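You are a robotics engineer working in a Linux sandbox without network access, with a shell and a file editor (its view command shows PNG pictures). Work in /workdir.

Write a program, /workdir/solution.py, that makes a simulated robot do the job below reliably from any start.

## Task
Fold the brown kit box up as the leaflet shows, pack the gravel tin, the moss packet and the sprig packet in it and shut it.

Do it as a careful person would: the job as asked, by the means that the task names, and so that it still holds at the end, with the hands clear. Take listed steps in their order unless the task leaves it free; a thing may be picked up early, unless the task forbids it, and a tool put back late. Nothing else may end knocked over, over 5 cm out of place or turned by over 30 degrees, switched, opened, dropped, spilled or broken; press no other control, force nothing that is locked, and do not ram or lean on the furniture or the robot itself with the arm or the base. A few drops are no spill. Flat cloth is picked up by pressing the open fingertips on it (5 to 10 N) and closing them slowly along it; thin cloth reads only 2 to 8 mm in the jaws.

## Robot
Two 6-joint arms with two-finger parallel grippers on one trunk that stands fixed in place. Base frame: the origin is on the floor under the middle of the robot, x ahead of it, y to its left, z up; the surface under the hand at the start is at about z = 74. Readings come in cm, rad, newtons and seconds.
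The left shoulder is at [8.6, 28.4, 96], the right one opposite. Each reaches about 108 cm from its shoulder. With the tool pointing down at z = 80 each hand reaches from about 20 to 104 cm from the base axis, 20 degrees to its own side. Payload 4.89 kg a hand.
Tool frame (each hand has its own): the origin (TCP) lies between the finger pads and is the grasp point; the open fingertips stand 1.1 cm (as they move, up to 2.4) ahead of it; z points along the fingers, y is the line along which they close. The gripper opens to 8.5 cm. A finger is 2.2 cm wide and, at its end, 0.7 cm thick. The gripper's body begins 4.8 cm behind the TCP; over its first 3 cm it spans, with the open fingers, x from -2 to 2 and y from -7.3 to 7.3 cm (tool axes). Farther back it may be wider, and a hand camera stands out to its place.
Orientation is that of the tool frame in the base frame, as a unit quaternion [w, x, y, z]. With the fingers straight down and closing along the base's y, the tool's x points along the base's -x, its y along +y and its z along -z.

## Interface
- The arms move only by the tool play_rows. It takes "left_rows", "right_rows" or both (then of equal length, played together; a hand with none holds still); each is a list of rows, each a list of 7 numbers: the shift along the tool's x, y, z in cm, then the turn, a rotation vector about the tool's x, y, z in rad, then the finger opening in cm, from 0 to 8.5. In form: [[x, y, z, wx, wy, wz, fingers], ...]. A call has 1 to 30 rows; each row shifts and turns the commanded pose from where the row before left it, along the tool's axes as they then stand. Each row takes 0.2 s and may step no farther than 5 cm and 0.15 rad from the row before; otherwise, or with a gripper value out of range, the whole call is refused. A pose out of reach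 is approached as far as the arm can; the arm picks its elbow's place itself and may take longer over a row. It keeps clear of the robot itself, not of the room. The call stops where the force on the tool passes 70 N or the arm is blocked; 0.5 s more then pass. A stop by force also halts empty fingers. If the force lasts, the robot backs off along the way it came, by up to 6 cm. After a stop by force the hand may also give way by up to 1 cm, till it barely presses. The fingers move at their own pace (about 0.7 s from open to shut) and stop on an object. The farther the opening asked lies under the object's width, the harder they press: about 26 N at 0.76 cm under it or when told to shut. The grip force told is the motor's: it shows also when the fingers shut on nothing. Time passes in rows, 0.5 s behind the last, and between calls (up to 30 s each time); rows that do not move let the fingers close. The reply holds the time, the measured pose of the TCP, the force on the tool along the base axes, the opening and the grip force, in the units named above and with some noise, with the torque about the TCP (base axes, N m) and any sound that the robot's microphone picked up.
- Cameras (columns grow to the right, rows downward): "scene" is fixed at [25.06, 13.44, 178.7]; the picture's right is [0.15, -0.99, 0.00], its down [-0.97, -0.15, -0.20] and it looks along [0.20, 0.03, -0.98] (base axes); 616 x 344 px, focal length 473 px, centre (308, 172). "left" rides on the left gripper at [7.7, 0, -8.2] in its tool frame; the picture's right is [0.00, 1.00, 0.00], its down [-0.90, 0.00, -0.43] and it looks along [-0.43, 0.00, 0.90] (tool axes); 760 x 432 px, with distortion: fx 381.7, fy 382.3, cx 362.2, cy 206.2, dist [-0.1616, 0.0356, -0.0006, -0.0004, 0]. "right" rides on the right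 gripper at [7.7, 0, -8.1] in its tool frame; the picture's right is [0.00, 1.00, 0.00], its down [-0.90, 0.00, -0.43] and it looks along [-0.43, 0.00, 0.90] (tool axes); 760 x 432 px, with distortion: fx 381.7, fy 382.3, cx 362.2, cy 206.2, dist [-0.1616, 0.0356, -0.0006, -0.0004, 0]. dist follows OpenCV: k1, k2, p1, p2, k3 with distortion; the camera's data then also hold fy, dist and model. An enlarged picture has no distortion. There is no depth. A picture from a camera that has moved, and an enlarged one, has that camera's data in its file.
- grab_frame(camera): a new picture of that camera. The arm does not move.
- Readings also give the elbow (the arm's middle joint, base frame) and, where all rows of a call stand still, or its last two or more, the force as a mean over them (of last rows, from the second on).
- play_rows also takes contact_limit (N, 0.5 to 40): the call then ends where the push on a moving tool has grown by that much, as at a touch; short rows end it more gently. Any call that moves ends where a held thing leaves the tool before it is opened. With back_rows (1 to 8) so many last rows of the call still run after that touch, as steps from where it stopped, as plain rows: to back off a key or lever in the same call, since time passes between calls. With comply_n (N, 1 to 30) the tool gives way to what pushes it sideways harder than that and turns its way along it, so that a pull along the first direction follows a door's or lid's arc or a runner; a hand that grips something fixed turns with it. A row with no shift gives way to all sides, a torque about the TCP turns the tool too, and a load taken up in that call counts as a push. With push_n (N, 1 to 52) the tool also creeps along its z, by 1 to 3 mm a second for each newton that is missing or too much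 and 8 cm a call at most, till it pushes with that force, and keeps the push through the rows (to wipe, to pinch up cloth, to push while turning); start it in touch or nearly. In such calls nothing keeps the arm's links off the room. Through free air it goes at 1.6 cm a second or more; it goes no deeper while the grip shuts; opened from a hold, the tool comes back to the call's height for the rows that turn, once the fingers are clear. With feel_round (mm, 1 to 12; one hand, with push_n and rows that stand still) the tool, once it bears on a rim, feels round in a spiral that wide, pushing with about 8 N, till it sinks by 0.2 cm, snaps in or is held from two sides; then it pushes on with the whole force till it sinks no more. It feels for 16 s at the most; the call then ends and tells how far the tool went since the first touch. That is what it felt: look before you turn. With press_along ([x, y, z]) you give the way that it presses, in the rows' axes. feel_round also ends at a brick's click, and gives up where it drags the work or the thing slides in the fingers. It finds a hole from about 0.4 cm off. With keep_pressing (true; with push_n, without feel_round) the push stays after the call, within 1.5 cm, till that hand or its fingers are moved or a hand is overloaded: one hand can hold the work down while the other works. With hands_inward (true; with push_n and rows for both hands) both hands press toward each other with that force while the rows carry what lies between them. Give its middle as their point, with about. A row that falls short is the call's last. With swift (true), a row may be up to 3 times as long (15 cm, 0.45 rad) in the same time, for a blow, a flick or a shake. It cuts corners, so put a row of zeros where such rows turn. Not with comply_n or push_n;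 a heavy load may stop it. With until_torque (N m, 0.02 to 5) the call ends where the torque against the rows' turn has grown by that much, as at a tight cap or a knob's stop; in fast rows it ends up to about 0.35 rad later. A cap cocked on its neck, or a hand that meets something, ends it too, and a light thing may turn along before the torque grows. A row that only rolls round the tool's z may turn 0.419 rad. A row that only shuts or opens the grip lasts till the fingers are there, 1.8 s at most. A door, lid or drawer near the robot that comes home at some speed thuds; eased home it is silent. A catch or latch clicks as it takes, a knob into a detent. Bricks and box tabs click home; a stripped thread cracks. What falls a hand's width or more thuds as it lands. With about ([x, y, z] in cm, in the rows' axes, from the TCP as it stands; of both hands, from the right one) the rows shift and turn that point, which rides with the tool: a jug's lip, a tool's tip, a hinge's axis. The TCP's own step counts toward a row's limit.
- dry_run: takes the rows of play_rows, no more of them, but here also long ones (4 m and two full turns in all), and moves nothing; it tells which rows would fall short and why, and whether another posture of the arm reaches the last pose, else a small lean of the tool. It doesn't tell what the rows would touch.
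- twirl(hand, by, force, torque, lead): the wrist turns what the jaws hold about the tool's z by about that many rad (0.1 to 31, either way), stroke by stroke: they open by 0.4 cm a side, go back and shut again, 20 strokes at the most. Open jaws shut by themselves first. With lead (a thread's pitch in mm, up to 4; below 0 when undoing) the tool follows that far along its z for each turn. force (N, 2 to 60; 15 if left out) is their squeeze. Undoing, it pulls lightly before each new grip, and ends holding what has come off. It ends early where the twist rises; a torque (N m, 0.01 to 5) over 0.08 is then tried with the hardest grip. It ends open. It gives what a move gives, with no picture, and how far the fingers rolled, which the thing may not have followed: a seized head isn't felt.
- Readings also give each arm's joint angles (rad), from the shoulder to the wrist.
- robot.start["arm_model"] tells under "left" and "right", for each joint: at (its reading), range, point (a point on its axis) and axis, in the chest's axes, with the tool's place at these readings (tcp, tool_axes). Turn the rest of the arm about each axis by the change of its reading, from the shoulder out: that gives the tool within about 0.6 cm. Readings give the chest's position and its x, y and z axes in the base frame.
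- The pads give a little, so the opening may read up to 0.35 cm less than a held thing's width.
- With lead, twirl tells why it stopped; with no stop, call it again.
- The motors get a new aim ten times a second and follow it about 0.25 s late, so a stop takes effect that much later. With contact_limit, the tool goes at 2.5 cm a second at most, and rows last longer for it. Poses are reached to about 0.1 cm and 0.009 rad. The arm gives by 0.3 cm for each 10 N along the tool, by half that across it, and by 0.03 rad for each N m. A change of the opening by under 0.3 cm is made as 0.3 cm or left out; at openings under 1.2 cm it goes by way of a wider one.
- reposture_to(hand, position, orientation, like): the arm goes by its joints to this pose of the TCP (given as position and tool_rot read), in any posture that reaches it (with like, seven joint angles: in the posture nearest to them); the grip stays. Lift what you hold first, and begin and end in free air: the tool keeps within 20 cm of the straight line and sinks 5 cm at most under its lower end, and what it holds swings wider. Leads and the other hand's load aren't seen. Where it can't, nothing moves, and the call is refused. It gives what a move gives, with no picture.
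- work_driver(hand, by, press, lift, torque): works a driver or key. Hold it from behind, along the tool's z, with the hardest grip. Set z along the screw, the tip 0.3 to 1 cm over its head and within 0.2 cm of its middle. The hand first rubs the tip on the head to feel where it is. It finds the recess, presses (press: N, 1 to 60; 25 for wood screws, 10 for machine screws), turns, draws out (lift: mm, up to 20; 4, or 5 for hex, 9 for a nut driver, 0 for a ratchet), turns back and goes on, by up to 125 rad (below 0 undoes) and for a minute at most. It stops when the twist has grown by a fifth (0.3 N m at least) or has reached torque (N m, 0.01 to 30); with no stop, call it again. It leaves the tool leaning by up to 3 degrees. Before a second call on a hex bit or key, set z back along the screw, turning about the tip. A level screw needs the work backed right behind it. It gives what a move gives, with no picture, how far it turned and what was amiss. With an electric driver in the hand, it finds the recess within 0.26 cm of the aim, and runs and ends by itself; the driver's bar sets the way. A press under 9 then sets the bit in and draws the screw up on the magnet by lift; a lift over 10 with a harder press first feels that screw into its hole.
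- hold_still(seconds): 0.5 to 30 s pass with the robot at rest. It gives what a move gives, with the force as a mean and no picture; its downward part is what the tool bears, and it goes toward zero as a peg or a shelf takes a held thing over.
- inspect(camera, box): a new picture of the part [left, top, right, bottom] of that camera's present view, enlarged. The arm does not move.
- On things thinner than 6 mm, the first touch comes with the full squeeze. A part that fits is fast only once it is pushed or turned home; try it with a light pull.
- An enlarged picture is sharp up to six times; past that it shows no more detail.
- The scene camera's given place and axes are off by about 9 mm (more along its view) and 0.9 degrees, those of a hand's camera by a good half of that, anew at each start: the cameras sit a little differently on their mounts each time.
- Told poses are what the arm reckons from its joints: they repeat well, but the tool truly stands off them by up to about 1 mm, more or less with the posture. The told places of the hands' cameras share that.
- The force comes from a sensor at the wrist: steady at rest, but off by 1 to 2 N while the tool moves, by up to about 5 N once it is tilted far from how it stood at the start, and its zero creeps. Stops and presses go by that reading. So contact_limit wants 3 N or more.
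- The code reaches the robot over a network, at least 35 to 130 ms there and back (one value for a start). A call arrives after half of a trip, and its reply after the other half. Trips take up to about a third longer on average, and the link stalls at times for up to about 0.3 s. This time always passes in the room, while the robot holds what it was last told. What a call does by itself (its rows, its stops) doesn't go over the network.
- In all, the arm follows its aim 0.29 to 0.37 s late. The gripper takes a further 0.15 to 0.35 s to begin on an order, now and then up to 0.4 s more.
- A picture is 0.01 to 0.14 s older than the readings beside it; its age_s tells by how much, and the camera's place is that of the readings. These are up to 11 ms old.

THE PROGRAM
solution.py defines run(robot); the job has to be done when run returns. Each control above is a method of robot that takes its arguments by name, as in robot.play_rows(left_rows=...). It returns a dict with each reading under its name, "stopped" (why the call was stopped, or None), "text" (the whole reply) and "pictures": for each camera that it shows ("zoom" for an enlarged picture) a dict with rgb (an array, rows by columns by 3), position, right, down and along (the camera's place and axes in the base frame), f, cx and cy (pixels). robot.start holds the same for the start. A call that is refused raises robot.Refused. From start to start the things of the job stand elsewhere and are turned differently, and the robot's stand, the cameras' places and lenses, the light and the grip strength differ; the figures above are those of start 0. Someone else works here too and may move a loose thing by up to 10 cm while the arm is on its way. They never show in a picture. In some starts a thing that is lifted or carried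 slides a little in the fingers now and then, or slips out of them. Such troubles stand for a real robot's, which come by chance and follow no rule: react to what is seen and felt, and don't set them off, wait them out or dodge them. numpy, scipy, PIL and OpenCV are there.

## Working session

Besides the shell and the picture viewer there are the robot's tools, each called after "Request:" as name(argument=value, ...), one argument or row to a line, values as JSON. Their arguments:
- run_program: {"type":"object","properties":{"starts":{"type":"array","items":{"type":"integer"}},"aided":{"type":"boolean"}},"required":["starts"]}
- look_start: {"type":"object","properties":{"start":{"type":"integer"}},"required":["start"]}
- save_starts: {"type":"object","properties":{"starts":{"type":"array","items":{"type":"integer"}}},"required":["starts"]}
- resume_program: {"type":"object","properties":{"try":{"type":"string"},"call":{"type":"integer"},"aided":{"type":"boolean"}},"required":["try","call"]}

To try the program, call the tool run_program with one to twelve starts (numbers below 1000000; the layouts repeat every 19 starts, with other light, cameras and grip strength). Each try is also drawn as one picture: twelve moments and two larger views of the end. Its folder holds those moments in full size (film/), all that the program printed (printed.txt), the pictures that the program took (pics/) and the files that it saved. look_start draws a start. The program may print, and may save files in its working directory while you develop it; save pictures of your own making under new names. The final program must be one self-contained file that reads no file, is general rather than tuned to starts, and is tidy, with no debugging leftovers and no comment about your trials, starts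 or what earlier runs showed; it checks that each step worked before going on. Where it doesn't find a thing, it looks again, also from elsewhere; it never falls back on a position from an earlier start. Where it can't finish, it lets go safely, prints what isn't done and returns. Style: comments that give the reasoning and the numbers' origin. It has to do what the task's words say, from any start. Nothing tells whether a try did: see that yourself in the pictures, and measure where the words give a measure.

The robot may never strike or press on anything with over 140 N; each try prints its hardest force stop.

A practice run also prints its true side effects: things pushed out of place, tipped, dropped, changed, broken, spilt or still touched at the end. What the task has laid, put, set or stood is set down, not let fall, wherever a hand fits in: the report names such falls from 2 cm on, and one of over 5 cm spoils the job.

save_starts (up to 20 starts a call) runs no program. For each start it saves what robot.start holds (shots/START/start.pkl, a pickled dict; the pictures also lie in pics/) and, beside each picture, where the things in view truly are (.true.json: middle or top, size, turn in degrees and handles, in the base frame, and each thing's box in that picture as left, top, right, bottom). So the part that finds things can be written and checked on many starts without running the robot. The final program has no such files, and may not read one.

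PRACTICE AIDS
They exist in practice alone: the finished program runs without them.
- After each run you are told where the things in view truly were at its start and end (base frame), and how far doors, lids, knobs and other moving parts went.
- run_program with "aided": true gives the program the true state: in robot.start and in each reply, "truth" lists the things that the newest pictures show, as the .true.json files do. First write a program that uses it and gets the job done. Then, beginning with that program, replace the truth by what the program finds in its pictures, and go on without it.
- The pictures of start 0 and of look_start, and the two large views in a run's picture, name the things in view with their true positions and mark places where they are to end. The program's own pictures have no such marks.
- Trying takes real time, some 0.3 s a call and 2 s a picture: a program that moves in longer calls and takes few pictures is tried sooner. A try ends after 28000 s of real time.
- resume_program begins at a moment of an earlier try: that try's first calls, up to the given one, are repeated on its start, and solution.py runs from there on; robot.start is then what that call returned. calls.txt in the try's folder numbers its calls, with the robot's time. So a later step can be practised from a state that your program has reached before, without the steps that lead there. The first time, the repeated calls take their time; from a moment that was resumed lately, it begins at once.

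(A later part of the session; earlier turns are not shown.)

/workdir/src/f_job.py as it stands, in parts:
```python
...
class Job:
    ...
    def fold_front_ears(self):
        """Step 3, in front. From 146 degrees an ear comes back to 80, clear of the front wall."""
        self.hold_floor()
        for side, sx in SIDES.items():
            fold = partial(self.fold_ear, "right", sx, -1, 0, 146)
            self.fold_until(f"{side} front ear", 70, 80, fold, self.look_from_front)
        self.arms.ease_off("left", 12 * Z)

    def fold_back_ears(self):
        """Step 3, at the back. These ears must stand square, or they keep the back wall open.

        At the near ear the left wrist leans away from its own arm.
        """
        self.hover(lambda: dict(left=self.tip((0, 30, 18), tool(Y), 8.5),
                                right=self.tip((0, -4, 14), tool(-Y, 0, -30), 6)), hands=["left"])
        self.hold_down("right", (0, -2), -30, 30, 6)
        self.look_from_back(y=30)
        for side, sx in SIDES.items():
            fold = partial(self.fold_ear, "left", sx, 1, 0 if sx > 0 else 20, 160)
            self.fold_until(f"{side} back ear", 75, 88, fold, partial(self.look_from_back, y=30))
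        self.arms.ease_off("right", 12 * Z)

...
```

```bash
cd /workdir && echo "--- 18"; awk '/^== fold_wings/{p=1} /^== shut/{p=0} p' runs/079_start18/log.txt | cut -c1-170 | head -75
```

```text
--- 18
== fold_wings_and_flap call 306 NS=90 FS=91 NFE=90 FFE=90 NBE=87 FBE=87 FW=90 WT=92 IW=87 BW=32 LID=-1 FWG=1
 307   616 play l[-0.08 45.95 22.01] w8.53 F[-1  0  0]
 308   617 hold
 309   619 play r[ 0.05 19.52  8.98] w5.04 F[1 0 0]
 310   620 hold
 311   624 play r[ 0.03 19.58  1.56] w5.04 F[1 0 1] BW=6 LID=-2
 312   627 play r[ 0.05 19.58  0.83] w5.04 F[1 1 1] BW=0 LID=-0 STOP touch
 313   628 play r[ 0.07 19.63  0.67] w5.98 F[-3  0 46]
 314   631 play l[-0.03 42.04 16.95] w8.53 F[0 0 0]
 315   632 hold
   #47 fit_box [39.09 -7.84 -0.3 ] z74.00 err [-0.07  0.13 -0.02] 
 317   636 play l[ 0.04 36.88  0.75] w2.99 F[-1  0  0] off[ 0.07 -0.3  -0.  ]
 318   638 play l[-0.02 36.92  0.22] w2.99 F[-1  0  0] off[ 0.07 -0.32 -0.  ] STOP touch
 319   640 play l[ 0.07 35.88  0.2 ] w3.13 F[-1  6  6] off[ 0.07 -0.32 -0.  ]
 320   641 play l[ 0.07 35.74  0.2 ] w3.24 F[-1 11  6] off[ 0.07 -0.36  0.15]
 321   642 play l[ 0.07 35.73  0.2 ] w3.24 F[-1 11  6] off[ 0.07 -0.36  0.15]
 322   644 play l[ 0.04 35.71  0.6 ] w3.10 F[ 1  3 -1] FL=5 off[ 0.13 -0.46  0.3 ] STOP stopped in row 3 (left hand): the held thing left the tool; the comman
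 323   649 play l[ 0.08 33.28  3.95] w3.35 F[-3 15 15] FL=57 off[ 0.13 -0.68  0.3 ]
 324   651 play l[-0.03 36.62  1.07] w2.99 F[-1  0  1] FL=20 off[ 0.13 -0.68  0.3 ]
 325   656 play l[ 0.02 30.76  3.61] w3.10 F[-1  3  2] FL=97 off[ 0.13 -0.7   0.15]
 326   662 hold off[ 0.13 -0.7   0.15]
 327   666 play l[-0.02 33.16  9.15] w3.02 F[-1  0  0] FL=56 off[ 0.13 -0.7   0.15]
 328   669 play l[-0.02 41.98 16.95] w8.50 F[-1  0 -1] off[ 0.13 -0.7   0.15]
 329   670 hold off[ 0.13 -0.7   0.15]
   #48 fit_box [39.2  -8.15 -0.05] z74.00 err [-0.02  0.39  0.1 ] flap=74/55.5 
 331   673 play l[ 9.66 27.9   0.99] w8.50 F[0 0 0] off[ 0.01 -0.38 -0.11]
 332   675 play l[ 9.69 27.93  0.36] w8.50 F[-1  1  1] off[ 0.01 -0.38 -0.11] STOP touch
 333   678 play l[ 8.91 28.02  0.38] w8.57 F[9 1 2] off[ 0.01 -0.38 -0.11]
 334   678 play l[ 8.87 28.04  0.38] w8.57 F[9 2 2] off[ 0.02 -0.36  0.11]
 335   684 play l[ 5.79 28.03  3.98] w8.50 F[-1  1  0] FWG=0 off[ 0.12 -0.43  0.72]
 336   686 play l[ 9.57 28.04  1.25] w8.50 F[-1  1  0] off[ 0.12 -0.43  0.72]
 337   690 play l[ 1.25 28.07  2.25] w8.50 F[0 1 0] off[ 0.14 -0.43  0.81]
 338   697 hold off[ 0.14 -0.43  0.81]
 339   700 play l[ 6.   28.05  9.36] w8.50 F[0 1 0] off[ 0.12 -0.43  0.72]
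 340   702 play l[ 0.17 42.03 17.  ] w8.50 F[0 0 0] off[ 0.14 -0.43  0.81]
 341   703 hold off[ 0.14 -0.43  0.81]
   #49 fit_box [39.33 -8.17  0.96] z74.00 err [-0.01  0.41  0.2 ] far wing=1/0.1 
 343   706 play l[ 9.73 28.06  1.  ] w8.50 F[0 0 0] off[-0.   -0.41 -0.29]
 344   708 play l[ 9.72 28.09  0.42] w8.50 F[-1  0  1] off[-0.   -0.41 -0.29] STOP touch
 345   711 play l[ 8.92 27.98  0.37] w8.57 F[10  2  1] off[ 0.05 -0.41  0.21]
 346   716 play l[ 5.71 28.01  3.98] w8.50 F[0 1 0] off[ 0.14 -0.49  0.61]
 347   718 play l[ 9.52 27.92  1.22] w8.50 F[-1  0  0] off[ 0.14 -0.49  0.61]
 348   723 play l[ 1.28 27.99  2.23] w8.50 F[0 1 0] off[ 0.15 -0.49  0.71]
 349   729 hold off[ 0.15 -0.49  0.71]
 350   733 play l[ 5.88 27.95  9.29] w8.50 F[-1  0  0] off[ 0.14 -0.49  0.61]
 351   735 play l[ 0.03 41.92 16.94] w8.50 F[-1  0  0] off[ 0.15 -0.49  0.71]
 352   736 hold off[ 0.15 -0.49  0.71]
   #50 fit_box [39.44 -8.23  1.93] z74.00 err [-0.04  0.43  0.26] far wing=1/0.1 
 354   738 play l[ 9.77 27.95  1.04] w8.50 F[0 1 0] off[ 0.03 -0.43 -0.36]
 355   741 play l[ 9.74 27.98  0.38] w8.53 F[0 1 0] off[ 0.06 -0.43 -0.3 ] STOP touch
 356   743 play l[ 8.98 28.02  0.36] w8.57 F[9 1 2] off[ 0.09 -0.46 -0.03]
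 357   744 play l[ 8.85 28.07  0.34] w8.57 F[11  3  1] off[ 0.13 -0.5   0.25]
 358   750 play l[ 5.81 28.    3.89] w8.50 F[0 0 0] off[ 0.26 -0.53  0.94]
 359   752 play l[ 9.55 28.01  1.23] w8.50 F[0 1 0] off[ 0.26 -0.53  0.94]
 360   756 play l[ 1.29 27.97  2.23] w8.50 F[0 1 0] off[ 0.26 -0.53  0.97]
 361   763 hold off[ 0.26 -0.53  0.97]
 362   766 play l[ 5.98 28.04  9.35] w8.50 F[-1  1 -1] off[ 0.26 -0.53  0.94]
 363   768 play l[ 0.04 41.96 16.98] w8.50 F[ 0  0 -1] off[ 0.26 -0.53  0.97]
 364   769 hold off[ 0.26 -0.53  0.97]
   #51 fit_box [39.67 -8.31  3.03] z74.00 err [-0.03  0.45  0.13] far wing=1/0.1 
!! trouble in fold_wings_and_flap : the far wing does not stay folded
 366   771 hold off[ 0.03 -0.45 -0.13]
 367   777 play r[ 0.55 19.64 -1.37] w8.78 F[-1 -1 19] off[ 0.05 -0.45 -0.13]
 368   778 play r[ 0.33 16.31  5.12] w8.53 F[1 1 0] off[ 0.02 -0.45 -0.16]
 369   780 play r[ 0.39 16.3  26.08] w8.53 F[1 0 0] off[ 0.02 -0.45 -0.16]
 370   782 play l[ 0.64 42.05 16.97] w8.50 F[-1  0 -1] off[ 0.02 -0.45 -0.16]
 371   783 play l[ 0.61 42.07 25.  ] w8.50 F[-1  1  0] off[ 0.02 -0.45 -0.16]
 372   784 play l[ 0.62 42.03 26.  ] w8.50 F[ 0  0 -1] off[ 0.02 -0.45 -0.16]
 373   787 play l[ 2.07 27.98 28.02] w8.50 F[0 0 0] r[  2.12 -13.96  28.17] w8.53 F[1 0 1] off[ 0.03 -0.46 -0.16]
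 374   788 hold off[ 0.03 -0.46 -0.16]
   #52 fit_box [39.56 -8.6   2.65] z74.00 err [-0.14  0.16 -0.22] back wall=1/0.2 lid=-1/-0.2 
== fold_wings_and_flap call 376 NS=89 FS=91 NFE=90 FFE=90 NBE=87 FBE=87 FW=90 WT=92 IW=87 FL=55
 377   790 play l[ 0.02 45.98 21.88] w8.50 F[0 0 0]
 378   791 hold
 379   794 play r[-0.1  19.52  9.01] w5.04 F[1 0 1]
```

```bash
cd /workdir && for d in runs/078_start* runs/079_start* runs/073_start*; do echo "$d: $(grep -oE '(far|near) (side|wing|front ear|back ear)=[-0-9]+/[-0-9.]+|flap=[-0-9]+/[-0-9.]+' $d/log.txt | sed 's/far /F/;s/near /N/;s/side/S/;s/wing/W/;s/front ear/fe/;s/back ear/be/;s/\.[0-9]$//' | tr '\n' ' ')"; done | sed 's/runs\///'; awk '/^== fold_wings/{p++} /^== shut/{p=0} p==2' runs/079_start18/log.txt | cut -c1-150 | sed -n 9,36p
```

```text
078_start10: FS=78/77 NS=75/74 Ffe=80/80 Nfe=80/80 Fbe=88/87 Nbe=87/88 flap=62/61 FW=93/92 NW=91/90 
078_start11: FS=79/77 NS=76/75 Ffe=80/81 Nfe=81/81 Fbe=88/87 Nbe=87/87 flap=106/60 FW=91/90 NW=92/91 
078_start12: FS=77/75 NS=77/76 Ffe=80/80 Nfe=80/80 Fbe=88/87 Nbe=87/89 flap=62/62 FW=92/91 NW=92/90 
078_start6: FS=77/75 NS=76/75 Ffe=81/81 Nfe=80/80 Fbe=88/88 Nbe=87/88 flap=98/62 FW=92/91 NW=91/90 
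078_start7: FS=78/76 NS=77/75 Ffe=80/81 Nfe=81/80 Fbe=88/87 Nbe=87/88 flap=63/63 FW=93/92 NW=91/90 
078_start8: FS=78/76 NS=77/76 Ffe=80/80 Nfe=80/79 Fbe=88/87 Nbe=87/90 flap=110/63 FW=92/91 NW=91/90 
079_start13: FS=78/76 NS=77/75 Ffe=80/80 Nfe=81/80 Fbe=88/87 Nbe=87/89 flap=94/61 FW=92/92 NW=91/89 
079_start14: FS=78/77 NS=77/75 Ffe=81/81 Nfe=80/81 Fbe=88/89 Nbe=87/88 flap=62/60 FW=91/91 NW=92/90 
079_start15: FS=79/77 NS=76/75 Ffe=80/80 Nfe=81/80 Fbe=88/87 Nbe=87/88 flap=92/61 FW=92/91 NW=91/89 
079_start16: FS=80/78 NS=75/74 Ffe=80/80 Nfe=81/81 Fbe=88/87 Nbe=87/88 flap=62/62 FW=93/92 NW=91/90 
079_start17: FS=79/76 NS=78/76 Ffe=80/81 Nfe=81/80 Fbe=88/88 Nbe=87/89 
079_start18: FS=79/78 NS=74/73 Ffe=81/80 Nfe=87/80 Fbe=88/87 Nbe=87/87 flap=74/55 FW=1/0 FW=1/0 FW=1/0 FW=91/92 NW=93/90 
079_start9: FS=78/76 NS=76/74 Ffe=81/80 Nfe=81/80 Fbe=88/86 Nbe=87/88 flap=103/62 FW=93/92 NW=92/91 
073_start1: FS=79/77 NS=77/75 Ffe=80/81 Nfe=81/80 Fbe=88/87 Nbe=87/88 flap=113/62 FW=92/91 NW=92/91 
073_start15: FS=79/77 NS=76/74 Ffe=80/80 Nfe=80/80 Fbe=88/87 Nbe=88/88 flap=116/62 FW=92/92 NW=91/90 
073_start2: FS=78/76 NS=77/76 Ffe=81/80 Nfe=80/80 Fbe=88/86 Nbe=87/89 flap=62/63 FW=91/90 NW=91/90 
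073_start3: FS=78/76 NS=76/75 Ffe=80/80 Nfe=81/80 Fbe=88/87 Nbe=87/89 flap=80/62 FW=93/92 NW=92/91 
073_start4: FS=79/78 NS=76/74 Ffe=80/81 Nfe=81/80 Fbe=88/87 Nbe=87/88 flap=101/62 FW=93/91 NW=92/91 
073_start5: FS=77/76 NS=75/74 Ffe=81/80 Nfe=81/80 Fbe=88/86 Nbe=87/88 flap=109/62 FW=92/91 NW=91/90 
 384   805 play l[ 0.05 42.06 17.05] w8.50 F[-1  0  0]
 385   806 hold
   #53 fit_box [39.67 -8.25  2.96] z74.00 err [-0.05  0.51  0.04] 
 387   809 play l[ 9.68 27.97  0.99] w8.50 F[-1  1  0] off[ 0.05 -0.51 -0.04]
 388   812 play l[ 9.72 28.02  0.42] w8.50 F[-1  0  1] off[ 0.05 -0.51 -0.04] STOP touch
 389   814 play l[ 8.96 27.95  0.33] w8.57 F[9 0 1] off[ 0.05 -0.51 -0.04]
 390   815 play l[ 8.94 27.95  0.33] w8.57 F[13  0  0] off[ 0.05 -0.51 -0.04]
 391   816 play l[ 8.95 27.95  0.33] w8.57 F[9 1 1] off[ 0.05 -0.51 -0.04]
 392   822 play l[ 6.21 27.97  4.39] w8.57 F[8 1 8] FWG=67 off[ 0.05 -0.49 -0.04]
 393   824 play l[ 9.5  27.97  1.21] w8.50 F[0 0 0] FWG=31 off[ 0.05 -0.49 -0.04]
 394   828 play l[ 1.33 27.96  2.37] w8.53 F[1 0 4] FWG=155 off[ 0.05 -0.49 -0.04]
 395   834 hold FWG=156 off[ 0.07 -0.49 -0.21]
 396   838 play l[ 5.93 27.99  9.35] w8.50 F[-1  0  0] FWG=92 off[ 0.07 -0.49 -0.21]
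 397   840 play l[-0.08 41.94 16.87] w8.50 F[-1  0  0] off[ 0.09 -0.49 -0.16]
 398   841 hold off[ 0.09 -0.49 -0.16]
   #54 fit_box [39.76 -8.28  3.2 ] z74.00 err [-0.01  0.45  0.4 ] far wing=91/92.1 
 400   844 play l[-9.81 27.99  1.06] w8.50 F[-1  0  0] off[ 0.01 -0.45 -0.4 ]
 401   846 play l[-9.81 28.03  0.4 ] w8.50 F[0 0 0] off[ 0.01 -0.45 -0.4 ] STOP touch
 402   848 play l[-8.77 28.    0.33] w8.57 F[-9 -2  6] off[ 0.01 -0.45 -0.4 ]
 403   849 play l[-8.75 27.98  0.32] w8.57 F[-13  -1   6] off[ 0.01 -0.45 -0.4 ]
 404   855 play l[-6.14 28.02  4.2 ] w8.57 F[-14   1  13] NW=62 off[-0.04 -0.48 -0.9 ]
 405   857 play l[-9.51 28.03  1.23] w8.50 F[-1  0  0] NW=28 off[-0.02 -0.48 -1.07]
 406   861 play l[-1.23 27.95  2.37] w8.57 F[-2 -1  4] NW=153 off[ 0.01 -0.48 -1.01]
 407   868 hold off[ 0.01 -0.48 -1.01]
 408   871 play l[-5.94 28.02  9.3 ] w8.50 F[-1  0 -1] NW=90 off[ 0.01 -0.48 -1.01]
 409   873 play l[ 0.08 41.99 16.96] w8.50 F[0 1 0] off[ 0.01 -0.48 -1.01]
 410   874 hold off[ 0.01 -0.48 -1.01]
   #55 fit_box [39.74 -8.29  2.61] z74.00 err [-0.02  0.47  0.42] near wing=93/90.3 
```

```bash
cd /workdir; ls; wc -l src/*; cat mk.py; cat src/a_head.py src/b_arms.py
```

```text
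dev
mk.py
mk.sh
pics
runs
shots
solution.py
src
start0
   93 src/a_head.py
  168 src/b_arms.py
   92 src/c_shapes.py
  181 src/d_eyes.py
  169 src/e_scene.py
  764 src/f_job.py
 1467 total
#!/usr/bin/env python3
"""mk.py final | dev [LAST] [RUN START STEP] ; builds solution.py"""
import sys,glob,re,os
src=''.join(open(f).read() for f in sorted(glob.glob('/workdir/src/*.py')))
a=sys.argv[1:]
if a[0]=='dev':
    names=open('/workdir/dev/stepnames.txt').read().split()
    last=a[1] if len(a)>1 and a[1]!='-' else names[-1]; first=names[0]; st=None
    if len(a)>2:
        d=f'/workdir/runs/{int(a[2]):03d}_start{a[3]}'; first=a[4]
        l=[l for l in open(d+'/states.txt') if l.startswith(first+' ')][int(a[5]) if len(a)>5 else 0]
        _,n,st=l.split(' ',2); tot=re.search(r'^end (\d+)',open(d+'/printed.txt').read(),re.M); off=len(open(d+'/calls.txt').readlines())-int(tot.group(1)) if tot else 0; print('resume',os.path.basename(d),'call',int(n)+off,'(offset',off,')')
    src+=open('/workdir/dev/z_debug.py').read()+f'STEP_NAMES={names!r}\nFIRST={first!r}\nLAST={last!r}\nSTATE={st}\nSAVE={os.environ.get("SAVE","1")}\n'
    if os.path.exists('/workdir/dev/extra.py'): src+=open('/workdir/dev/extra.py').read()
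else: src=src.rstrip()+'\n'
open('/workdir/solution.py','w').write(src)
compile(src,'solution.py','exec')
"""Fold the brown kit box as the leaflet shows, pack the three things in it and shut it.

Lengths are cm, forces N and angles degrees unless a name says otherwise.

The box frame has its origin on the table under the middle of the box's floor, y toward the
lid and z up. Once the blank is squared up, x points away from the robot and y to its left.
"""

import re
from collections import namedtuple
from contextlib import suppress
from functools import partial

import cv2
import numpy as np
from scipy.optimize import least_squares
from scipy.spatial.transform import Rotation

X, Y, Z = np.eye(3)
HANDS = ("left", "right")


class Trouble(Exception):
    """A move or a step did not go as planned."""


# ---------------------------------------------------------------- geometry

Pose = namedtuple("Pose", "position rotation opening")


def vec(*values):
    return np.array(values, float)


def cos(degrees):
    return np.cos(np.radians(degrees))


def sin(degrees):
    return np.sin(np.radians(degrees))


def turn(axis, degrees):
    return Rotation.from_rotvec(np.radians(degrees) * np.asarray(axis, float)).as_matrix()


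def tool(camera, lean_x=0.0, lean_y=0.0):
    """Fingers down, the camera on the side `camera`, the wrist leaning toward +x and +y.

    The camera is never put on the +x side, where the wrist joint runs out of travel.
    """
    upright = np.column_stack([camera, np.cross(-Z, camera), -Z])
    return turn(vec(-lean_y, lean_x, 0), 1) @ upright


def tip_ahead(opening):
    """How far the fingertips stand ahead of the TCP: 1.1 cm open, 2.35 cm shut.

    Each finger swings on a 5.7 cm link, so its tip follows an arc between the two.
    """
    return 1.09 + 0.92 * (np.sqrt(5.705**2 - (opening / 2 - 0.5) ** 2) - 4.3)


class Frame:
    """A level frame on the table top."""

    def __init__(self, x, y, yaw, table_z):
        self.x, self.y, self.yaw, self.table_z = x, y, yaw, table_z
        self.origin = vec(x, y, table_z)
        self.rotation = turn(Z, yaw)

    def to_base(self, points):
        return np.asarray(points, float) @ self.rotation.T + self.origin

    def from_base(self, points):
        return (np.asarray(points, float) - self.origin) @ self.rotation

    def tip(self, point, rotation, opening, finger=0):
        """The pose that puts the fingertips at `point`.

        With finger = +1 or -1 it is the inner edge of the finger on that side of the tool's y.
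        """
        rotation = self.rotation @ rotation
        reach = vec(0, finger * opening / 2, tip_ahead(opening))
        return Pose(self.to_base(point) - rotation @ reach, rotation, opening)

    def gap(self, other):
        """How far the frames differ at the worst, 20 cm from the middle (the box's size)."""
        return (np.hypot(self.x - other.x, self.y - other.y)
                + 20 * abs(np.radians(self.yaw - other.yaw)))


# ---------------------------------------------------------------- arms

def too_close(hand, pose):
    """The level shift that the wrist lacks to be clear of its own arm's base; mostly none.

    The wrist, 24.2 cm behind the TCP, has to stay 28.5 cm from the first joint's axis.
    """
    wrist = pose.position - 24.2 * pose.rotation[:, 2]
    outward = (wrist - vec(6, 42 if hand == "left" else -42, 0)) * (1, 1, 0)
    radius = np.linalg.norm(outward)
    return max(0, 30 - radius) * outward / radius


class Arms:
    """Moves the hands along absolute poses; the robot itself takes only relative rows."""

    ROWS_PER_CALL = 30
    TURN_PER_ROW = 0.13  # rad; a row may turn 0.15

    def __init__(self, robot):
        self.robot = robot
        # The last two come from fits to pictures that show nothing to fit.
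        self.hitches = (Trouble, robot.Refused, ValueError, cv2.error)
        self.reply = robot.start
        self.clicks = 0
        self.aim = {hand: self.measured(hand) for hand in HANDS}

    def measured(self, hand):
        w, x, y, z = self.reply[hand + "_tool_rot"]
        return Pose(vec(*self.reply[hand + "_position"]),
                    Rotation.from_quat([x, y, z, w]).as_matrix(),
                    float(np.clip(self.width(hand), 0, 8.5)))

    def width(self, hand):
        return self.reply[hand + "_grip_width"]

    def force(self, hand):
        return vec(*self.reply[hand + "_wrist_force"])

    def fingertips(self, hand, finger=0):
        position, rotation, opening = self.measured(hand)
        return position + rotation @ vec(0, finger * opening / 2, tip_ahead(opening))

    def sync(self, hand):
        """Take the measured pose for the commanded one: true after a stop, and in free air."""
        self.aim[hand] = self.measured(hand)._replace(opening=self.aim[hand].opening)

    def note(self, reply):
        self.reply = reply
        for line in reply["text"].splitlines():
            if line.startswith("heard"):
                self.clicks += line.count("click")

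    def wait(self, seconds=0.5):
        self.note(self.robot.hold_still(seconds=seconds))

    def picture(self, hand):
        return self.robot.grab_frame(camera=hand)["pictures"][hand]

    def cut_into_rows(self, paths, step):
        """One pose per row and hand; the hands pass their n-th waypoints together."""
        last = {hand: self.aim[hand] for hand in paths}
        poses = {hand: [] for hand in paths}
        for index in range(max(map(len, paths.values()))):
            goal = {hand: path[min(index, len(path) - 1)] for hand, path in paths.items()}
            shift = {hand: goal[hand].position - last[hand].position for hand in paths}
            twist = {hand: Rotation.from_matrix(last[hand].rotation.T @ goal[hand].rotation)
                     .as_rotvec() for hand in paths}
            count = int(np.ceil(max(1, *(np.linalg.norm(s) / step for s in shift.values()),
                                    *(np.linalg.norm(t) / self.TURN_PER_ROW
                                      for t in twist.values()))))
            for hand in paths:
                poses[hand] += [
                    Pose(last[hand].position + part * shift[hand],
                         last[hand].rotation @ Rotation.from_rotvec(part * twist[hand]).as_matrix(),
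                         goal[hand].opening)
                    for part in np.arange(1, count + 1) / count]
            last = goal
        return poses

    def rows(self, hand, poses):
        rows, last = [], self.aim[hand]
        for pose in poses:
            shift = last.rotation.T @ (pose.position - last.position)
            twist = Rotation.from_matrix(last.rotation.T @ pose.rotation).as_rotvec()
            rows.append([float(value) for value in (*shift, *twist, pose.opening)])
            last = pose
        return rows

    def move(self, step=4.0, touch=None, carrying=False, **paths):
        """Follow a pose or a list of poses with one hand or both, `step` cm a row.

        With `touch` (N) the move ends at a contact of that force, and tells whether it did.
        Card that leaves the pads also stops a call, as a thing lost; unless the hand is
        `carrying` something, that is harmless and the path goes on.
        """
        paths = {hand: [path] if isinstance(path, Pose) else list(path)
                 for hand, path in paths.items()}
        poses = self.cut_into_rows(paths, step)
        options = {} if touch is None else {"contact_limit": touch}
        for _ in range(40):
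            chunk = {hand: poses[hand][:self.ROWS_PER_CALL] for hand in poses}
            rows = {hand + "_rows": self.rows(hand, chunk[hand]) for hand in chunk}
            self.note(self.robot.play_rows(**rows, **options))
            stopped = self.reply["stopped"]
            short = re.search(r".*out of reach.*", self.reply["text"])
            in_row = re.search(r"row (\d+)", stopped or "")
            done = int(in_row.group(1)) - 1 if in_row else self.ROWS_PER_CALL - 1
            for hand in chunk:
                self.aim[hand] = chunk[hand][min(done, len(chunk[hand]) - 1)]
                if stopped or short:
                    self.sync(hand)
            if short:
                raise Trouble(short.group(0))
            if not stopped:
                poses = {hand: poses[hand][self.ROWS_PER_CALL:] for hand in poses}
                if not any(poses.values()):
                    return False
            elif touch is not None and "as much as was asked" in stopped:
                return True
            elif "left the tool" in stopped and not carrying:
                poses = self.cut_into_rows({hand: poses[hand][done:] for hand in poses}, 4.5)
            else:
                raise Trouble(stopped)
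        raise Trouble("the arm keeps stopping")

    def go(self, hand, path, **options):
        return self.move(**{hand: path}, **options)

    def travel(self, **goals):
        """Go through free air and come to rest there, which clears the aims of old errors.

        A half turn is made with the camera passing the robot's side.
        """
        paths = {}
        for hand, goal in goals.items():
            start, paths[hand] = self.aim[hand], [goal]
            bearings = [np.degrees(np.arctan2(pose.rotation[1, 0], pose.rotation[0, 0])) % 360
                        for pose in (start, goal)]
            if np.ptp(bearings) > 150:
                paths[hand].insert(0, Pose((start.position + goal.position) / 2,
                                           turn(Z, np.mean(bearings)) @ tool(X), goal.opening))
        self.move(**paths)
        self.wait()
        for hand in goals:
            self.sync(hand)

    def grip(self, hand, opening):
        self.go(hand, [self.aim[hand]._replace(opening=opening)] * 2)

    def shift(self, hand, offset, **options):
        aim = self.aim[hand]
        return self.go(hand, aim._replace(position=aim.position + offset), **options)

    def press(self, hand, force):
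        """Push straight down with `force` and keep it up while the other hand works."""
        _, rotation, opening = self.aim[hand]
        self.note(self.robot.play_rows(
            **{hand + "_rows": [[0, 0, 0, 0, 0, 0, float(opening)]] * 5}, push_n=force,
            keep_pressing=True, press_along=[float(value) for value in rotation.T @ -Z]))
        self.sync(hand)

    def ease_off(self, hand, offset):
        """Back away by `offset` from a press, which left the aim deeper than it is known."""
        self.shift(hand, offset)
        self.sync(hand)
```

```bash
cd /workdir; sed -n 1,420p src/f_job.py
```

```text
# ---------------------------------------------------------------- the job

class Job:
    """The leaflet's steps, each with the looks and checks that go with it."""

    def __init__(self, robot):
        self.arms = Arms(robot)
        self.scene = Scene()
        self.place = None  # where the box is meant to stand for the steps at hand
        self.set_down = set()  # the items that the hand has laid in the box

    # ---- looking

    def tip(self, point, rotation, opening, finger=0):
        return self.scene.box.tip(point, rotation, opening, finger)

    def fingertips(self, hand, finger=0):
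        return self.scene.box.from_base(self.arms.fingertips(hand, finger))

    def views(self, *hands):
        return [View(self.arms.picture(hand), hand, self.scene.mounts) for hand in hands]

    def hover(self, poses, hands=HANDS, creases=()):
        """Go to `poses()` and look; if the box is not where it was, follow it and look again."""
        for _ in range(3):
            self.arms.travel(**{hand: pose._replace(position=pose.position + too_close(hand, pose))
                                for hand, pose in poses().items()})
            if self.scene.fit_box(self.views(*hands), creases) < 1.5:
                return
        raise Trouble("the box keeps moving")

    def overview(self, creases=(), height=28):
        self.hover(lambda: dict(left=self.tip((2, 28, height), tool(Y), 8.5),
                                right=self.tip((2, -14, height), tool(-Y), 8.5)), creases=creases)

    def scan_table(self, shapes=({},)):
        """Look over the whole table, first toward its near edge and then toward its back."""
        table, views = Frame(0, 0, 0, self.scene.table_z), []
        for y, lean in ((40, 14), (25, -3)):
            self.arms.travel(left=table.tip((38, y, 44), tool(-X, lean), 8.5),
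                             right=table.tip((38, y - 52, 44), tool(-X, lean), 8.5))
            views += self.views(*HANDS)
        self.scene.search_box(views, shapes)
        return views

    def survey(self):
        views = self.scan_table()
        self.scene.find_items(views)
        self.scene.measure_room(views)

    def calibrate(self):
        """Views far apart at one heading show a camera's roll, other headings its shift, and
        low ones tell shift from tilt."""
        views = []
        for left, right in (((0, 38, 26, tool(-X, 15)), (0, 0, 26, tool(-X, 15))),
                            ((0, 0, 26, tool(-X, 15)), (0, -38, 26, tool(-X, 15))),
                            ((0, 28, 26, tool(Y)), (0, -16, 26, tool(-Y))),
                            ((0, 36, 12, tool(Y)), (0, -15, 12, tool(-Y))),
                            ((0, 24, 14, tool(-Y)), (0, -14, 14, tool(Y)))):
            self.arms.travel(left=self.tip(left[:3], left[3], 8.5),
                             right=self.tip(right[:3], right[3], 8.5))
            views += self.views(*HANDS)
        self.scene.calibrate(views)

    # ---- placing the blank

    def work_place(self, y):
        """Square to the robot, at a handy 46 cm if that leaves table beside each side wall.

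        A finger needs 16 cm from the middle; 3 cm more are for the errors of seeing and sliding.
        """
        near, far = self.scene.near_edge, self.scene.far_limit
        room = min(19, (far - near) / 2)
        return Frame(np.clip(46, near + room, far - room), y, 0, self.scene.table_z)

    def slide_blank(self, goal):
        """Push the blank over the table under both hands' open pads, set far apart."""
        arms, scene, box = self.arms, self.scene, self.scene.box
        start, end = vec(box.x, box.y, box.yaw), vec(goal.x, goal.y, goal.yaw)
        # The pads creep over the card by a fifth of their way, and so go that much farther.
        way = [Frame(*(start + part * (end - start)), 0) for part in np.linspace(0, 1.2, 9)]
        paths = {}
        for hand, side, places in (("left", 1, range(28, 7, -4)), ("right", -1, [-15])):
            for y in places:
                spot = vec(3 if hand == "left" else 0, y, 0)
                # The fingers fold along their closing line, so they are dragged across it.
                heading = (way[-1].to_base(spot) - way[0].to_base(spot)) @ way[4].rotation
                heading *= np.sign(heading @ vec(-1, 0.3 * side, 0)) / np.linalg.norm(heading)
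                path = [frame.tip(spot, tool(heading), 8.5) for frame in way]
                if not any(too_close(hand, pose).any() for pose in path):
                    break
            self.touch_card(hand, spot[:2], tool(heading), 8.5)
            # The arm gives 0.3 cm to 10 N, so aiming 0.7 cm too low presses with about 20 N.
            paths[hand] = [pose._replace(position=pose.position
                                         + (arms.fingertips(hand)[2] - 0.7) * Z) for pose in path]
        scene.table_z = np.mean([arms.fingertips(hand)[2] for hand in HANDS]) - CARD
        arms.move(step=0.5, touch=40, **paths)
        arms.move(**{hand: arms.aim[hand]._replace(position=arms.aim[hand].position + 9 * Z)
                     for hand in HANDS})
        scene.box = Frame(*end, scene.table_z)

    def drag_tray(self, goal):
        """Once the front wall is locked, it is a handle."""
        point = vec(0, WALL_MIDDLE, 2.6)
        self.pinch("right", point, tool(-X), 3 * CARD)
        self.arms.go("right", goal.tip(point, tool(-X), 0), step=2)
        self.unpinch("right")
        self.scene.box = goal

    def bring_to_place(self):
        scene, goal = self.scene, self.place
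        is_tray = scene.folds.get("front wall", 0) > 80
        move = self.drag_tray if is_tray else self.slide_blank
        for _ in range(7):
            # Turned first and carried sideways after, the lid keeps off what stands behind it.
            askew = abs(scene.box.yaw) > 12
            move(self.work_place(min(goal.y, scene.box.y + 4)) if askew else goal)
            self.overview(height=28 if is_tray else 20)
            if scene.box.gap(goal) < 2:
                return
        raise Trouble("the box does not slide")

    def square_up(self):
        """Bring the blank to where both arms reach all round it, clear of the items."""
        scene = self.scene
        x = self.work_place(0).x
        in_line = [y for name in scene.items for item_x, y, _ in scene.item_outline(name)
                   if abs(item_x - x) < 16]
        self.place = self.work_place(np.clip(max(in_line, default=0) - FRONT_END + 4, 22, 28))
        self.overview(height=20)
        self.bring_to_place()

    # ---- ways of handling card

    def touch_card(self, hand, spot, rotation, opening):
        self.arms.travel(**{hand: self.tip((*spot, 9), rotation, opening)})
        if (self.arms.go(hand, self.tip((*spot, 1.6), rotation, opening), step=0.5, touch=12)
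                or not self.arms.go(hand, self.tip((*spot, -0.6), rotation, opening),
                                    step=0.15, touch=4)):
            raise Trouble("the card is not felt where it is seen")

    def hold_down(self, hand, spot, lean, force, opening):
        """Press the card onto the table with both fingertips, leaning out of the way."""
        self.touch_card(hand, spot, tool(np.sign(lean) * Y, 0, lean), opening)
        self.arms.press(hand, force)

    def crease(self, hand, hinge, outward, length, rotation, angle, opening=8.5):
        """Raise a flat panel with the inner face of one finger and fold it over to `angle`.

        No finger gets under card that lies flat, so the pad is pressed against the panel's cut
        edge and takes it up by friction. Once the panel stays up a little, the finger goes
        under it. After six seconds at `angle` the crease keeps 0.6 of it.
        """
        arms = self.arms
        finger = int(np.sign(rotation[:, 1] @ outward))

        def at(reach, height, lean=5):
            return self.tip(vec(*hinge, height) + reach * outward,
                            turn(np.cross(Z, outward), lean) @ rotation, opening, finger)

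        arms.go(hand, [at(length + 0.7, 9), at(length + 0.7, 0.6)])
        arms.go(hand, at(length + 0.7, -0.3), step=0.1, touch=3)
        ground = max(self.fingertips(hand, finger)[2], -0.08)
        unloaded = arms.force(hand)
        # The tip scrapes along the table, or it would ride over the edge. 12 N on the edge
        # lifts the panel and stays under the 18 N at which the held card starts to slide.
        radius = length - 0.5
        arms.go(hand, [at(length + 0.6, ground - 0.15), at(radius, ground - 0.15)], step=0.2)
        for _ in range(3):
            missing = 12 - (arms.force(hand) - unloaded) @ self.scene.box.rotation @ outward
            if abs(missing) < 1.5:
                break
            radius -= np.clip(missing / 24, -0.4, 0.4)  # arm and pad give 1 cm to 24 N
            arms.go(hand, at(radius, ground - 0.15), step=0.15)
        # The arc tightens as the crease's resistance builds up, which it does over 25 degrees.
        arc = [(radius - np.interp(a, (0, 25), (0, 0.2)), a) for a in np.linspace(3, 70, 24)]
        arms.go(hand, [at(r * cos(a), ground + r * sin(a)) for r, a in arc], step=0.5)
        arms.go(hand, [at(length * cos(70) + 0.8, length * sin(70) + 0.3),
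                       at(length + 0.5, length * sin(70)), at(length + 0.5, 0.9)], step=1.5)
        radius, face = length - 1.1, CARD / 2
        up = [at(length * cos(a) + face * sin(a), max(0.9, length * sin(a) - 1.1))
              for a in np.arange(30, 91, 7.5)]
        over = [at(radius * cos(a) + face * sin(a), face + radius * sin(a) - face * cos(a),
                   np.interp(a, (90, 160), (5, 10))) for a in np.linspace(90, angle, 9)]
        arms.go(hand, up + over[1:], step=1)
        arms.wait(6)
        arms.go(hand, over[-2::-1] + [at(1.5, length - 1), at(1.5, 9)], step=1.5)

    def fold_ear(self, hand, sx, sy, lean, end):
        """Sweep an ear in to the angle `end` with the shut fingers, round its side wall.

        At 3 cm over the table the knuckles pass above the wall, which leans out 0.7 cm there.
        """
        hinge, rotation = vec(sx * (HALF_X + 0.7), sy * EAR_HINGE, 3), tool(sy * Y, lean)
        corners = vec(*[(1.1 * u, half * v, -back) for u in (1, -1) for v in (1, -1)
                        for half, back in ((0.7, 0), (1.25, 0.6), (1.25, 2.3 / cos(lean)))])

        def at(angle, gap=0.0, lift=0.0):
            along = vec(-sx * sin(angle), sy * cos(angle), 0)
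            outer = vec(sx * cos(angle), sy * sin(angle), 0)
            return self.tip(hinge + touching(corners @ rotation.T, along, outer, 4.2)
                            + gap * outer + lift * Z, rotation, 0)

        self.arms.go(hand, [at(0, 1.5, 7), at(0, 1.5)])
        self.arms.go(hand, [at(a) for a in np.linspace(0, end, 19)], step=1)
        self.arms.wait(6)
        self.arms.go(hand, [at(a) for a in np.linspace(end, 70, 6)] + [at(70, 0.3, 7)], step=2)

    def pinch(self, hand, point, rotation, thickness):
        """Take a standing wall between the pads."""
        arms = self.arms
        arms.travel(**{hand: self.tip(point - 9 * rotation[:, 2], rotation, 3)})
        if arms.go(hand, self.tip(point, rotation, 3), step=0.5, touch=8):
            raise Trouble("a finger has landed on the wall it was to take")
        arms.go(hand, [self.tip(point, rotation, 0)] * 4)
        self.check_pinch(hand, thickness)

    def check_pinch(self, hand, thickness):
        if not thickness - 0.2 < self.arms.width(hand) < thickness + 0.4:
            raise Trouble("the wall is not between the fingers")

    def unpinch(self, hand, distance=9):
        self.arms.grip(hand, 3)
        self.arms.sync(hand)
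        self.arms.shift(hand, -distance * self.arms.aim[hand].rotation[:, 2])

    def rocked(self, point, rotation, pivot, angle):
        """The pose of a hand that pinches the box at `point` and tips it about an edge along x."""
        tipped = turn(X, angle)
        return self.tip(pivot + tipped @ (point - pivot), tipped @ rotation, 0)

    # ---- the leaflet's steps

    def look_while_holding(self, hand, pose, creases):
        self.arms.travel(**{hand: pose})
        if self.scene.fit_box(self.views(hand), creases) > 2.5:
            raise Trouble("the box has slid from under the holding hand")

    def look_from_front(self, creases=()):
        self.look_while_holding("right", self.tip((0, -18, 16), tool(-Y), 8.5), creases)

    def look_from_back(self, creases=(), y=42):
        self.look_while_holding("left", self.tip((0, y, 17), tool(Y), 8.5), creases)

    def hold_floor(self):
        """Have the left hand hold the floor down, unless it does so already."""
        if self.fingertips("left")[2] > 1.5:
            self.hover(lambda: dict(left=self.tip((0, 6, 14), tool(Y, 0, 30), 3.5),
                                    right=self.tip((0, -22, 18), tool(-Y), 8.5)), hands=["right"])
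            self.hold_down("left", (0, 4), 30, 50, 3.5)
            self.look_from_front()

    def fold_until(self, name, least, expected, fold, look):
        """Fold a panel and look at it, until it stays at `least` degrees or more."""
        for _ in range(3):
            if self.scene.folds.get(name, 0) < least:
                fold()
                self.scene.folds[name] = expected
                look([name])
        if self.scene.folds[name] < least:
            raise Trouble(f"the {name} does not stay folded")

    def raise_sides(self):
        """Step 2. The ears stop a side wall at 137 degrees, so it comes back to about 77."""
        self.hold_floor()
        for side, sx in SIDES.items():
            fold = partial(self.crease, "right", (sx * HALF_X, -4), sx * X, WALL, tool(-Y), 137)
            self.fold_until(f"{side} side", 66, 75, fold, self.look_from_front)

    def fold_front_ears(self):
        """Step 3, in front. From 146 degrees an ear comes back to 80, clear of the front wall."""
        self.hold_floor()
        for side, sx in SIDES.items():
            fold = partial(self.fold_ear, "right", sx, -1, 0, 146)
            self.fold_until(f"{side} front ear", 70, 80, fold, self.look_from_front)
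        self.arms.ease_off("left", 12 * Z)

    def fold_back_ears(self):
        """Step 3, at the back. These ears must stand square, or they keep the back wall open.

        At the near ear the left wrist leans away from its own arm.
        """
        self.hover(lambda: dict(left=self.tip((0, 30, 18), tool(Y), 8.5),
                                right=self.tip((0, -4, 14), tool(-Y, 0, -30), 6)), hands=["left"])
        self.hold_down("right", (0, -2), -30, 30, 6)
        self.look_from_back(y=30)
        for side, sx in SIDES.items():
            fold = partial(self.fold_ear, "left", sx, 1, 0 if sx > 0 else 20, 160)
            self.fold_until(f"{side} back ear", 75, 88, fold, partial(self.look_from_back, y=30))
        self.arms.ease_off("right", 12 * Z)

    def bend_front_wall_over(self, grip_point, holder):
        """Get under the flat front end and lead it up and over, till the inner wall lies level."""
        arms, slanted = self.arms, tool(-X, 0, -30)

        def tipped(angles):
            return [self.rocked(grip_point, holder, vec(0, HALF_Y, 0), -a) for a in angles]

        def raising(angle):
            along, outer = vec(0, -cos(angle), sin(angle)), vec(0, -sin(angle), -cos(angle))
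            return self.tip(vec(-1, -HALF_Y, CARD / 2) + 9.7 * along + CARD / 2 * outer
                            - 0.8 * slanted[:, 1], slanted, 0)

        def rolling(angle):
            rotation = tool(-X, 0, np.interp(angle, (0, 90), (-30, 0)))
            along, outer = vec(0, sin(angle), cos(angle)), vec(0, -cos(angle), sin(angle))
            hinge = vec(-1, -HALF_Y + 0.67 * sin(angle / 2), 5.46 + 0.67 * cos(angle / 2))
            corners = vec(*[(0, half * v, -back) for v in (1, -1)
                            for half, back in ((0.7, 0), (1.25, 0.6))])
            return self.tip(hinge + touching(corners @ rotation.T, along, outer, 3.5), rotation, 0)

        # Tipping the tray back by 9 degrees lifts the front end 4.8 cm: room for a finger.
        arms.go("left", tipped((3, 6, 9)), step=0.5)
        arms.go("right", [self.tip((-1, y, z), slanted, 0)
                          for y, z in ((-24, 6), (-21.5, 1.6), (-20.3, 0.8))], step=1.5)
        arms.go("left", tipped((6, 3, 0)), step=0.3)
        arms.press("left", 15)
        arms.go("right", [raising(a) for a in range(15, 91, 5)]
                + [rolling(a) for a in range(5, 81, 5)], step=1)
        # The wall would spring out if let go, so the inner finger keeps it down while the hand
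        # opens and the outer finger goes behind the front wall.
        arms.go("right", self.tip((-1, -5.6, 6), tool(-X), 0), step=0.4)
        for opening in (1.4, 2.8, 4.3):
            arms.go("right", self.tip((-1, -6, 6), tool(-X), opening, 1), step=0.3)

    def hook_front_wall(self):
        """The same for a wall that has been rolled before and has sprung out again.

        The outer finger pushes the front wall up, and the inner one comes down on the inner wall.
        """
        arms, slanted = self.arms, tool(-X, 0, -45)
        arms.press("left", 15)
        up = [vec(-1, -HALF_Y - 4.5 * cos(a) - 0.2, 4.5 * sin(a)) for a in range(30, 91, 10)]
        arms.go("right", self.tip(up[0] - 7 * slanted[:, 2], slanted, 8.5, -1))
        arms.go("right", [self.tip(point, slanted, 8.5, -1) for point in up], step=1)
        for opening in (7, 5.5, 4.3):
            arms.go("right", self.tip(up[-1], slanted, opening, -1), step=0.5)
        arms.go("right", [self.tip(up[-1], tool(-X, 0, -22), 4.3, -1),
                          self.tip((-1, -6, 6), tool(-X), 4.3, 1)], step=0.5)

    def lock_front_wall(self):
        """Roll the level inner wall down between the right hand's fingers and seat its tabs."""
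        arms, clicks = self.arms, self.arms.clicks

        def at(y, z, opening, finger=0):
            return self.tip((-1, y, z), tool(-X), opening, finger)

        # The near ear has been swept along and props the inner wall. Each time the wall is eased,
        # the ear springs half of the way back.
        for height in (5, 6.2) * 4:
            arms.go("right", at(-6.05, height, 4.3, 1), step=0.4)
        arms.go("right", at(-6.05, 1.9, 4.3, 1), step=0.4)
        for opening, height in ((3, 1.5), (2, 1.6)):
            arms.go("right", at(-10, height, opening, -1), step=0.3)
        # The tabs drag on the floor unless the hand rises a little as it shuts.
        for height in (1.9, 2.2, 2.5, 2.8):
            arms.go("right", [at(-9.15, height, 0)] * 3, step=0.15)
            if arms.width("right") < 1.25:
                break
        self.check_pinch("right", 3 * CARD)
        # The pads, sliding down the pinched wall at about 33 N, draw the tabs into the slots.
        for _ in range(4):
            arms.grip("right", 1.6)
            arms.go("right", [at(WALL_MIDDLE, 3.4, 1.6)] + [at(WALL_MIDDLE, 3.4, 0)] * 4, step=0.5)
            arms.go("right", at(WALL_MIDDLE - 0.15, 0.4, 0), step=0.15)
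            arms.go("right", at(WALL_MIDDLE, 1.5, 0))
            if arms.clicks >= clicks + 2:
                break
        arms.grip("right", 4)
        arms.go("right", at(WALL_MIDDLE, 8, 4))
        self.press_wall_top()
        if arms.clicks < clicks + 2:
            raise Trouble("the tabs have not clicked into their slots")

    def press_wall_top(self):
        """Seat the inner wall fully: 30 N on its upper crease, long enough for that to set."""
        above, on, below = (self.tip((-1, -8.9, RIM + z), tool(-X), 0) for z in (4, 0.6, -1.5))
        self.arms.go("right", [above] * 4 + [on])
        self.arms.go("right", below, step=0.1, touch=38)
        self.arms.wait(4)
        self.arms.go("right", above)

    def roll_front_wall(self):
        """Steps 4 to 6: the front wall up, over the ears, and its tabs into the floor's slots.

        The far side is held upright all the while, or the front wall would slip between the two
        splayed sides.
        """
        arms, folds = self.arms, self.scene.folds
        holder, grip_point = tool(Y, 0, 30), vec(HALF_X, 2, 2.3)
        self.hover(lambda: dict(left=self.tip((9.9, 4, 12), holder, 4),
                                right=self.tip((0, -22, 18), tool(-Y), 8.5)), hands=["right"])
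        arms.travel(right=self.tip((-1, -25, 12), tool(-X, 0, -30), 0))
        arms.go("left", self.tip((9.9, 2, 8), holder, 4))
        if arms.go("left", self.tip((9.9, 2, 2.3), holder, 4), step=0.5, touch=8):
            raise Trouble("a finger has landed on the far side")
        arms.go("left", [self.tip(grip_point, holder, 2.5)] + [self.tip(grip_point, holder, 0)] * 4)
        self.check_pinch("left", CARD)
        if folds.get("wall top", 0) + folds.get("inner wall", 0) < 55:
            self.bend_front_wall_over(grip_point, holder)
        else:
            self.hook_front_wall()
        folds.update({"front wall": 50, "wall top": 45, "inner wall": 55})  # if it springs out
        self.lock_front_wall()
        self.unpinch("left")
        folds.update(dict.fromkeys(["far side", "near side", "far front ear", "near front ear",
                                    "front wall", "wall top", "inner wall"], 90))

    def raise_back_wall(self):
        """Step 7. Pushing on the lid would bend the lid's own crease instead, so the lid stays
        on the table and the tray is stood up over the back wall's crease and let down again.

        The left hand keeps the crease on the table. The half newton metre that it takes would
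        turn the card between the pads, so the right hand pushes from under the floor.
        """
        arms, point, rotation = self.arms, vec(HALF_X, 7.2, 1.9), tool(Y, 0, -45)
        lifter = tool(-X, 0, -40)

        def rocking(angles):
            return [self.rocked(point - 0.1 * Z, rotation, vec(0, HALF_Y, 0.05), -a) for a in angles]
```

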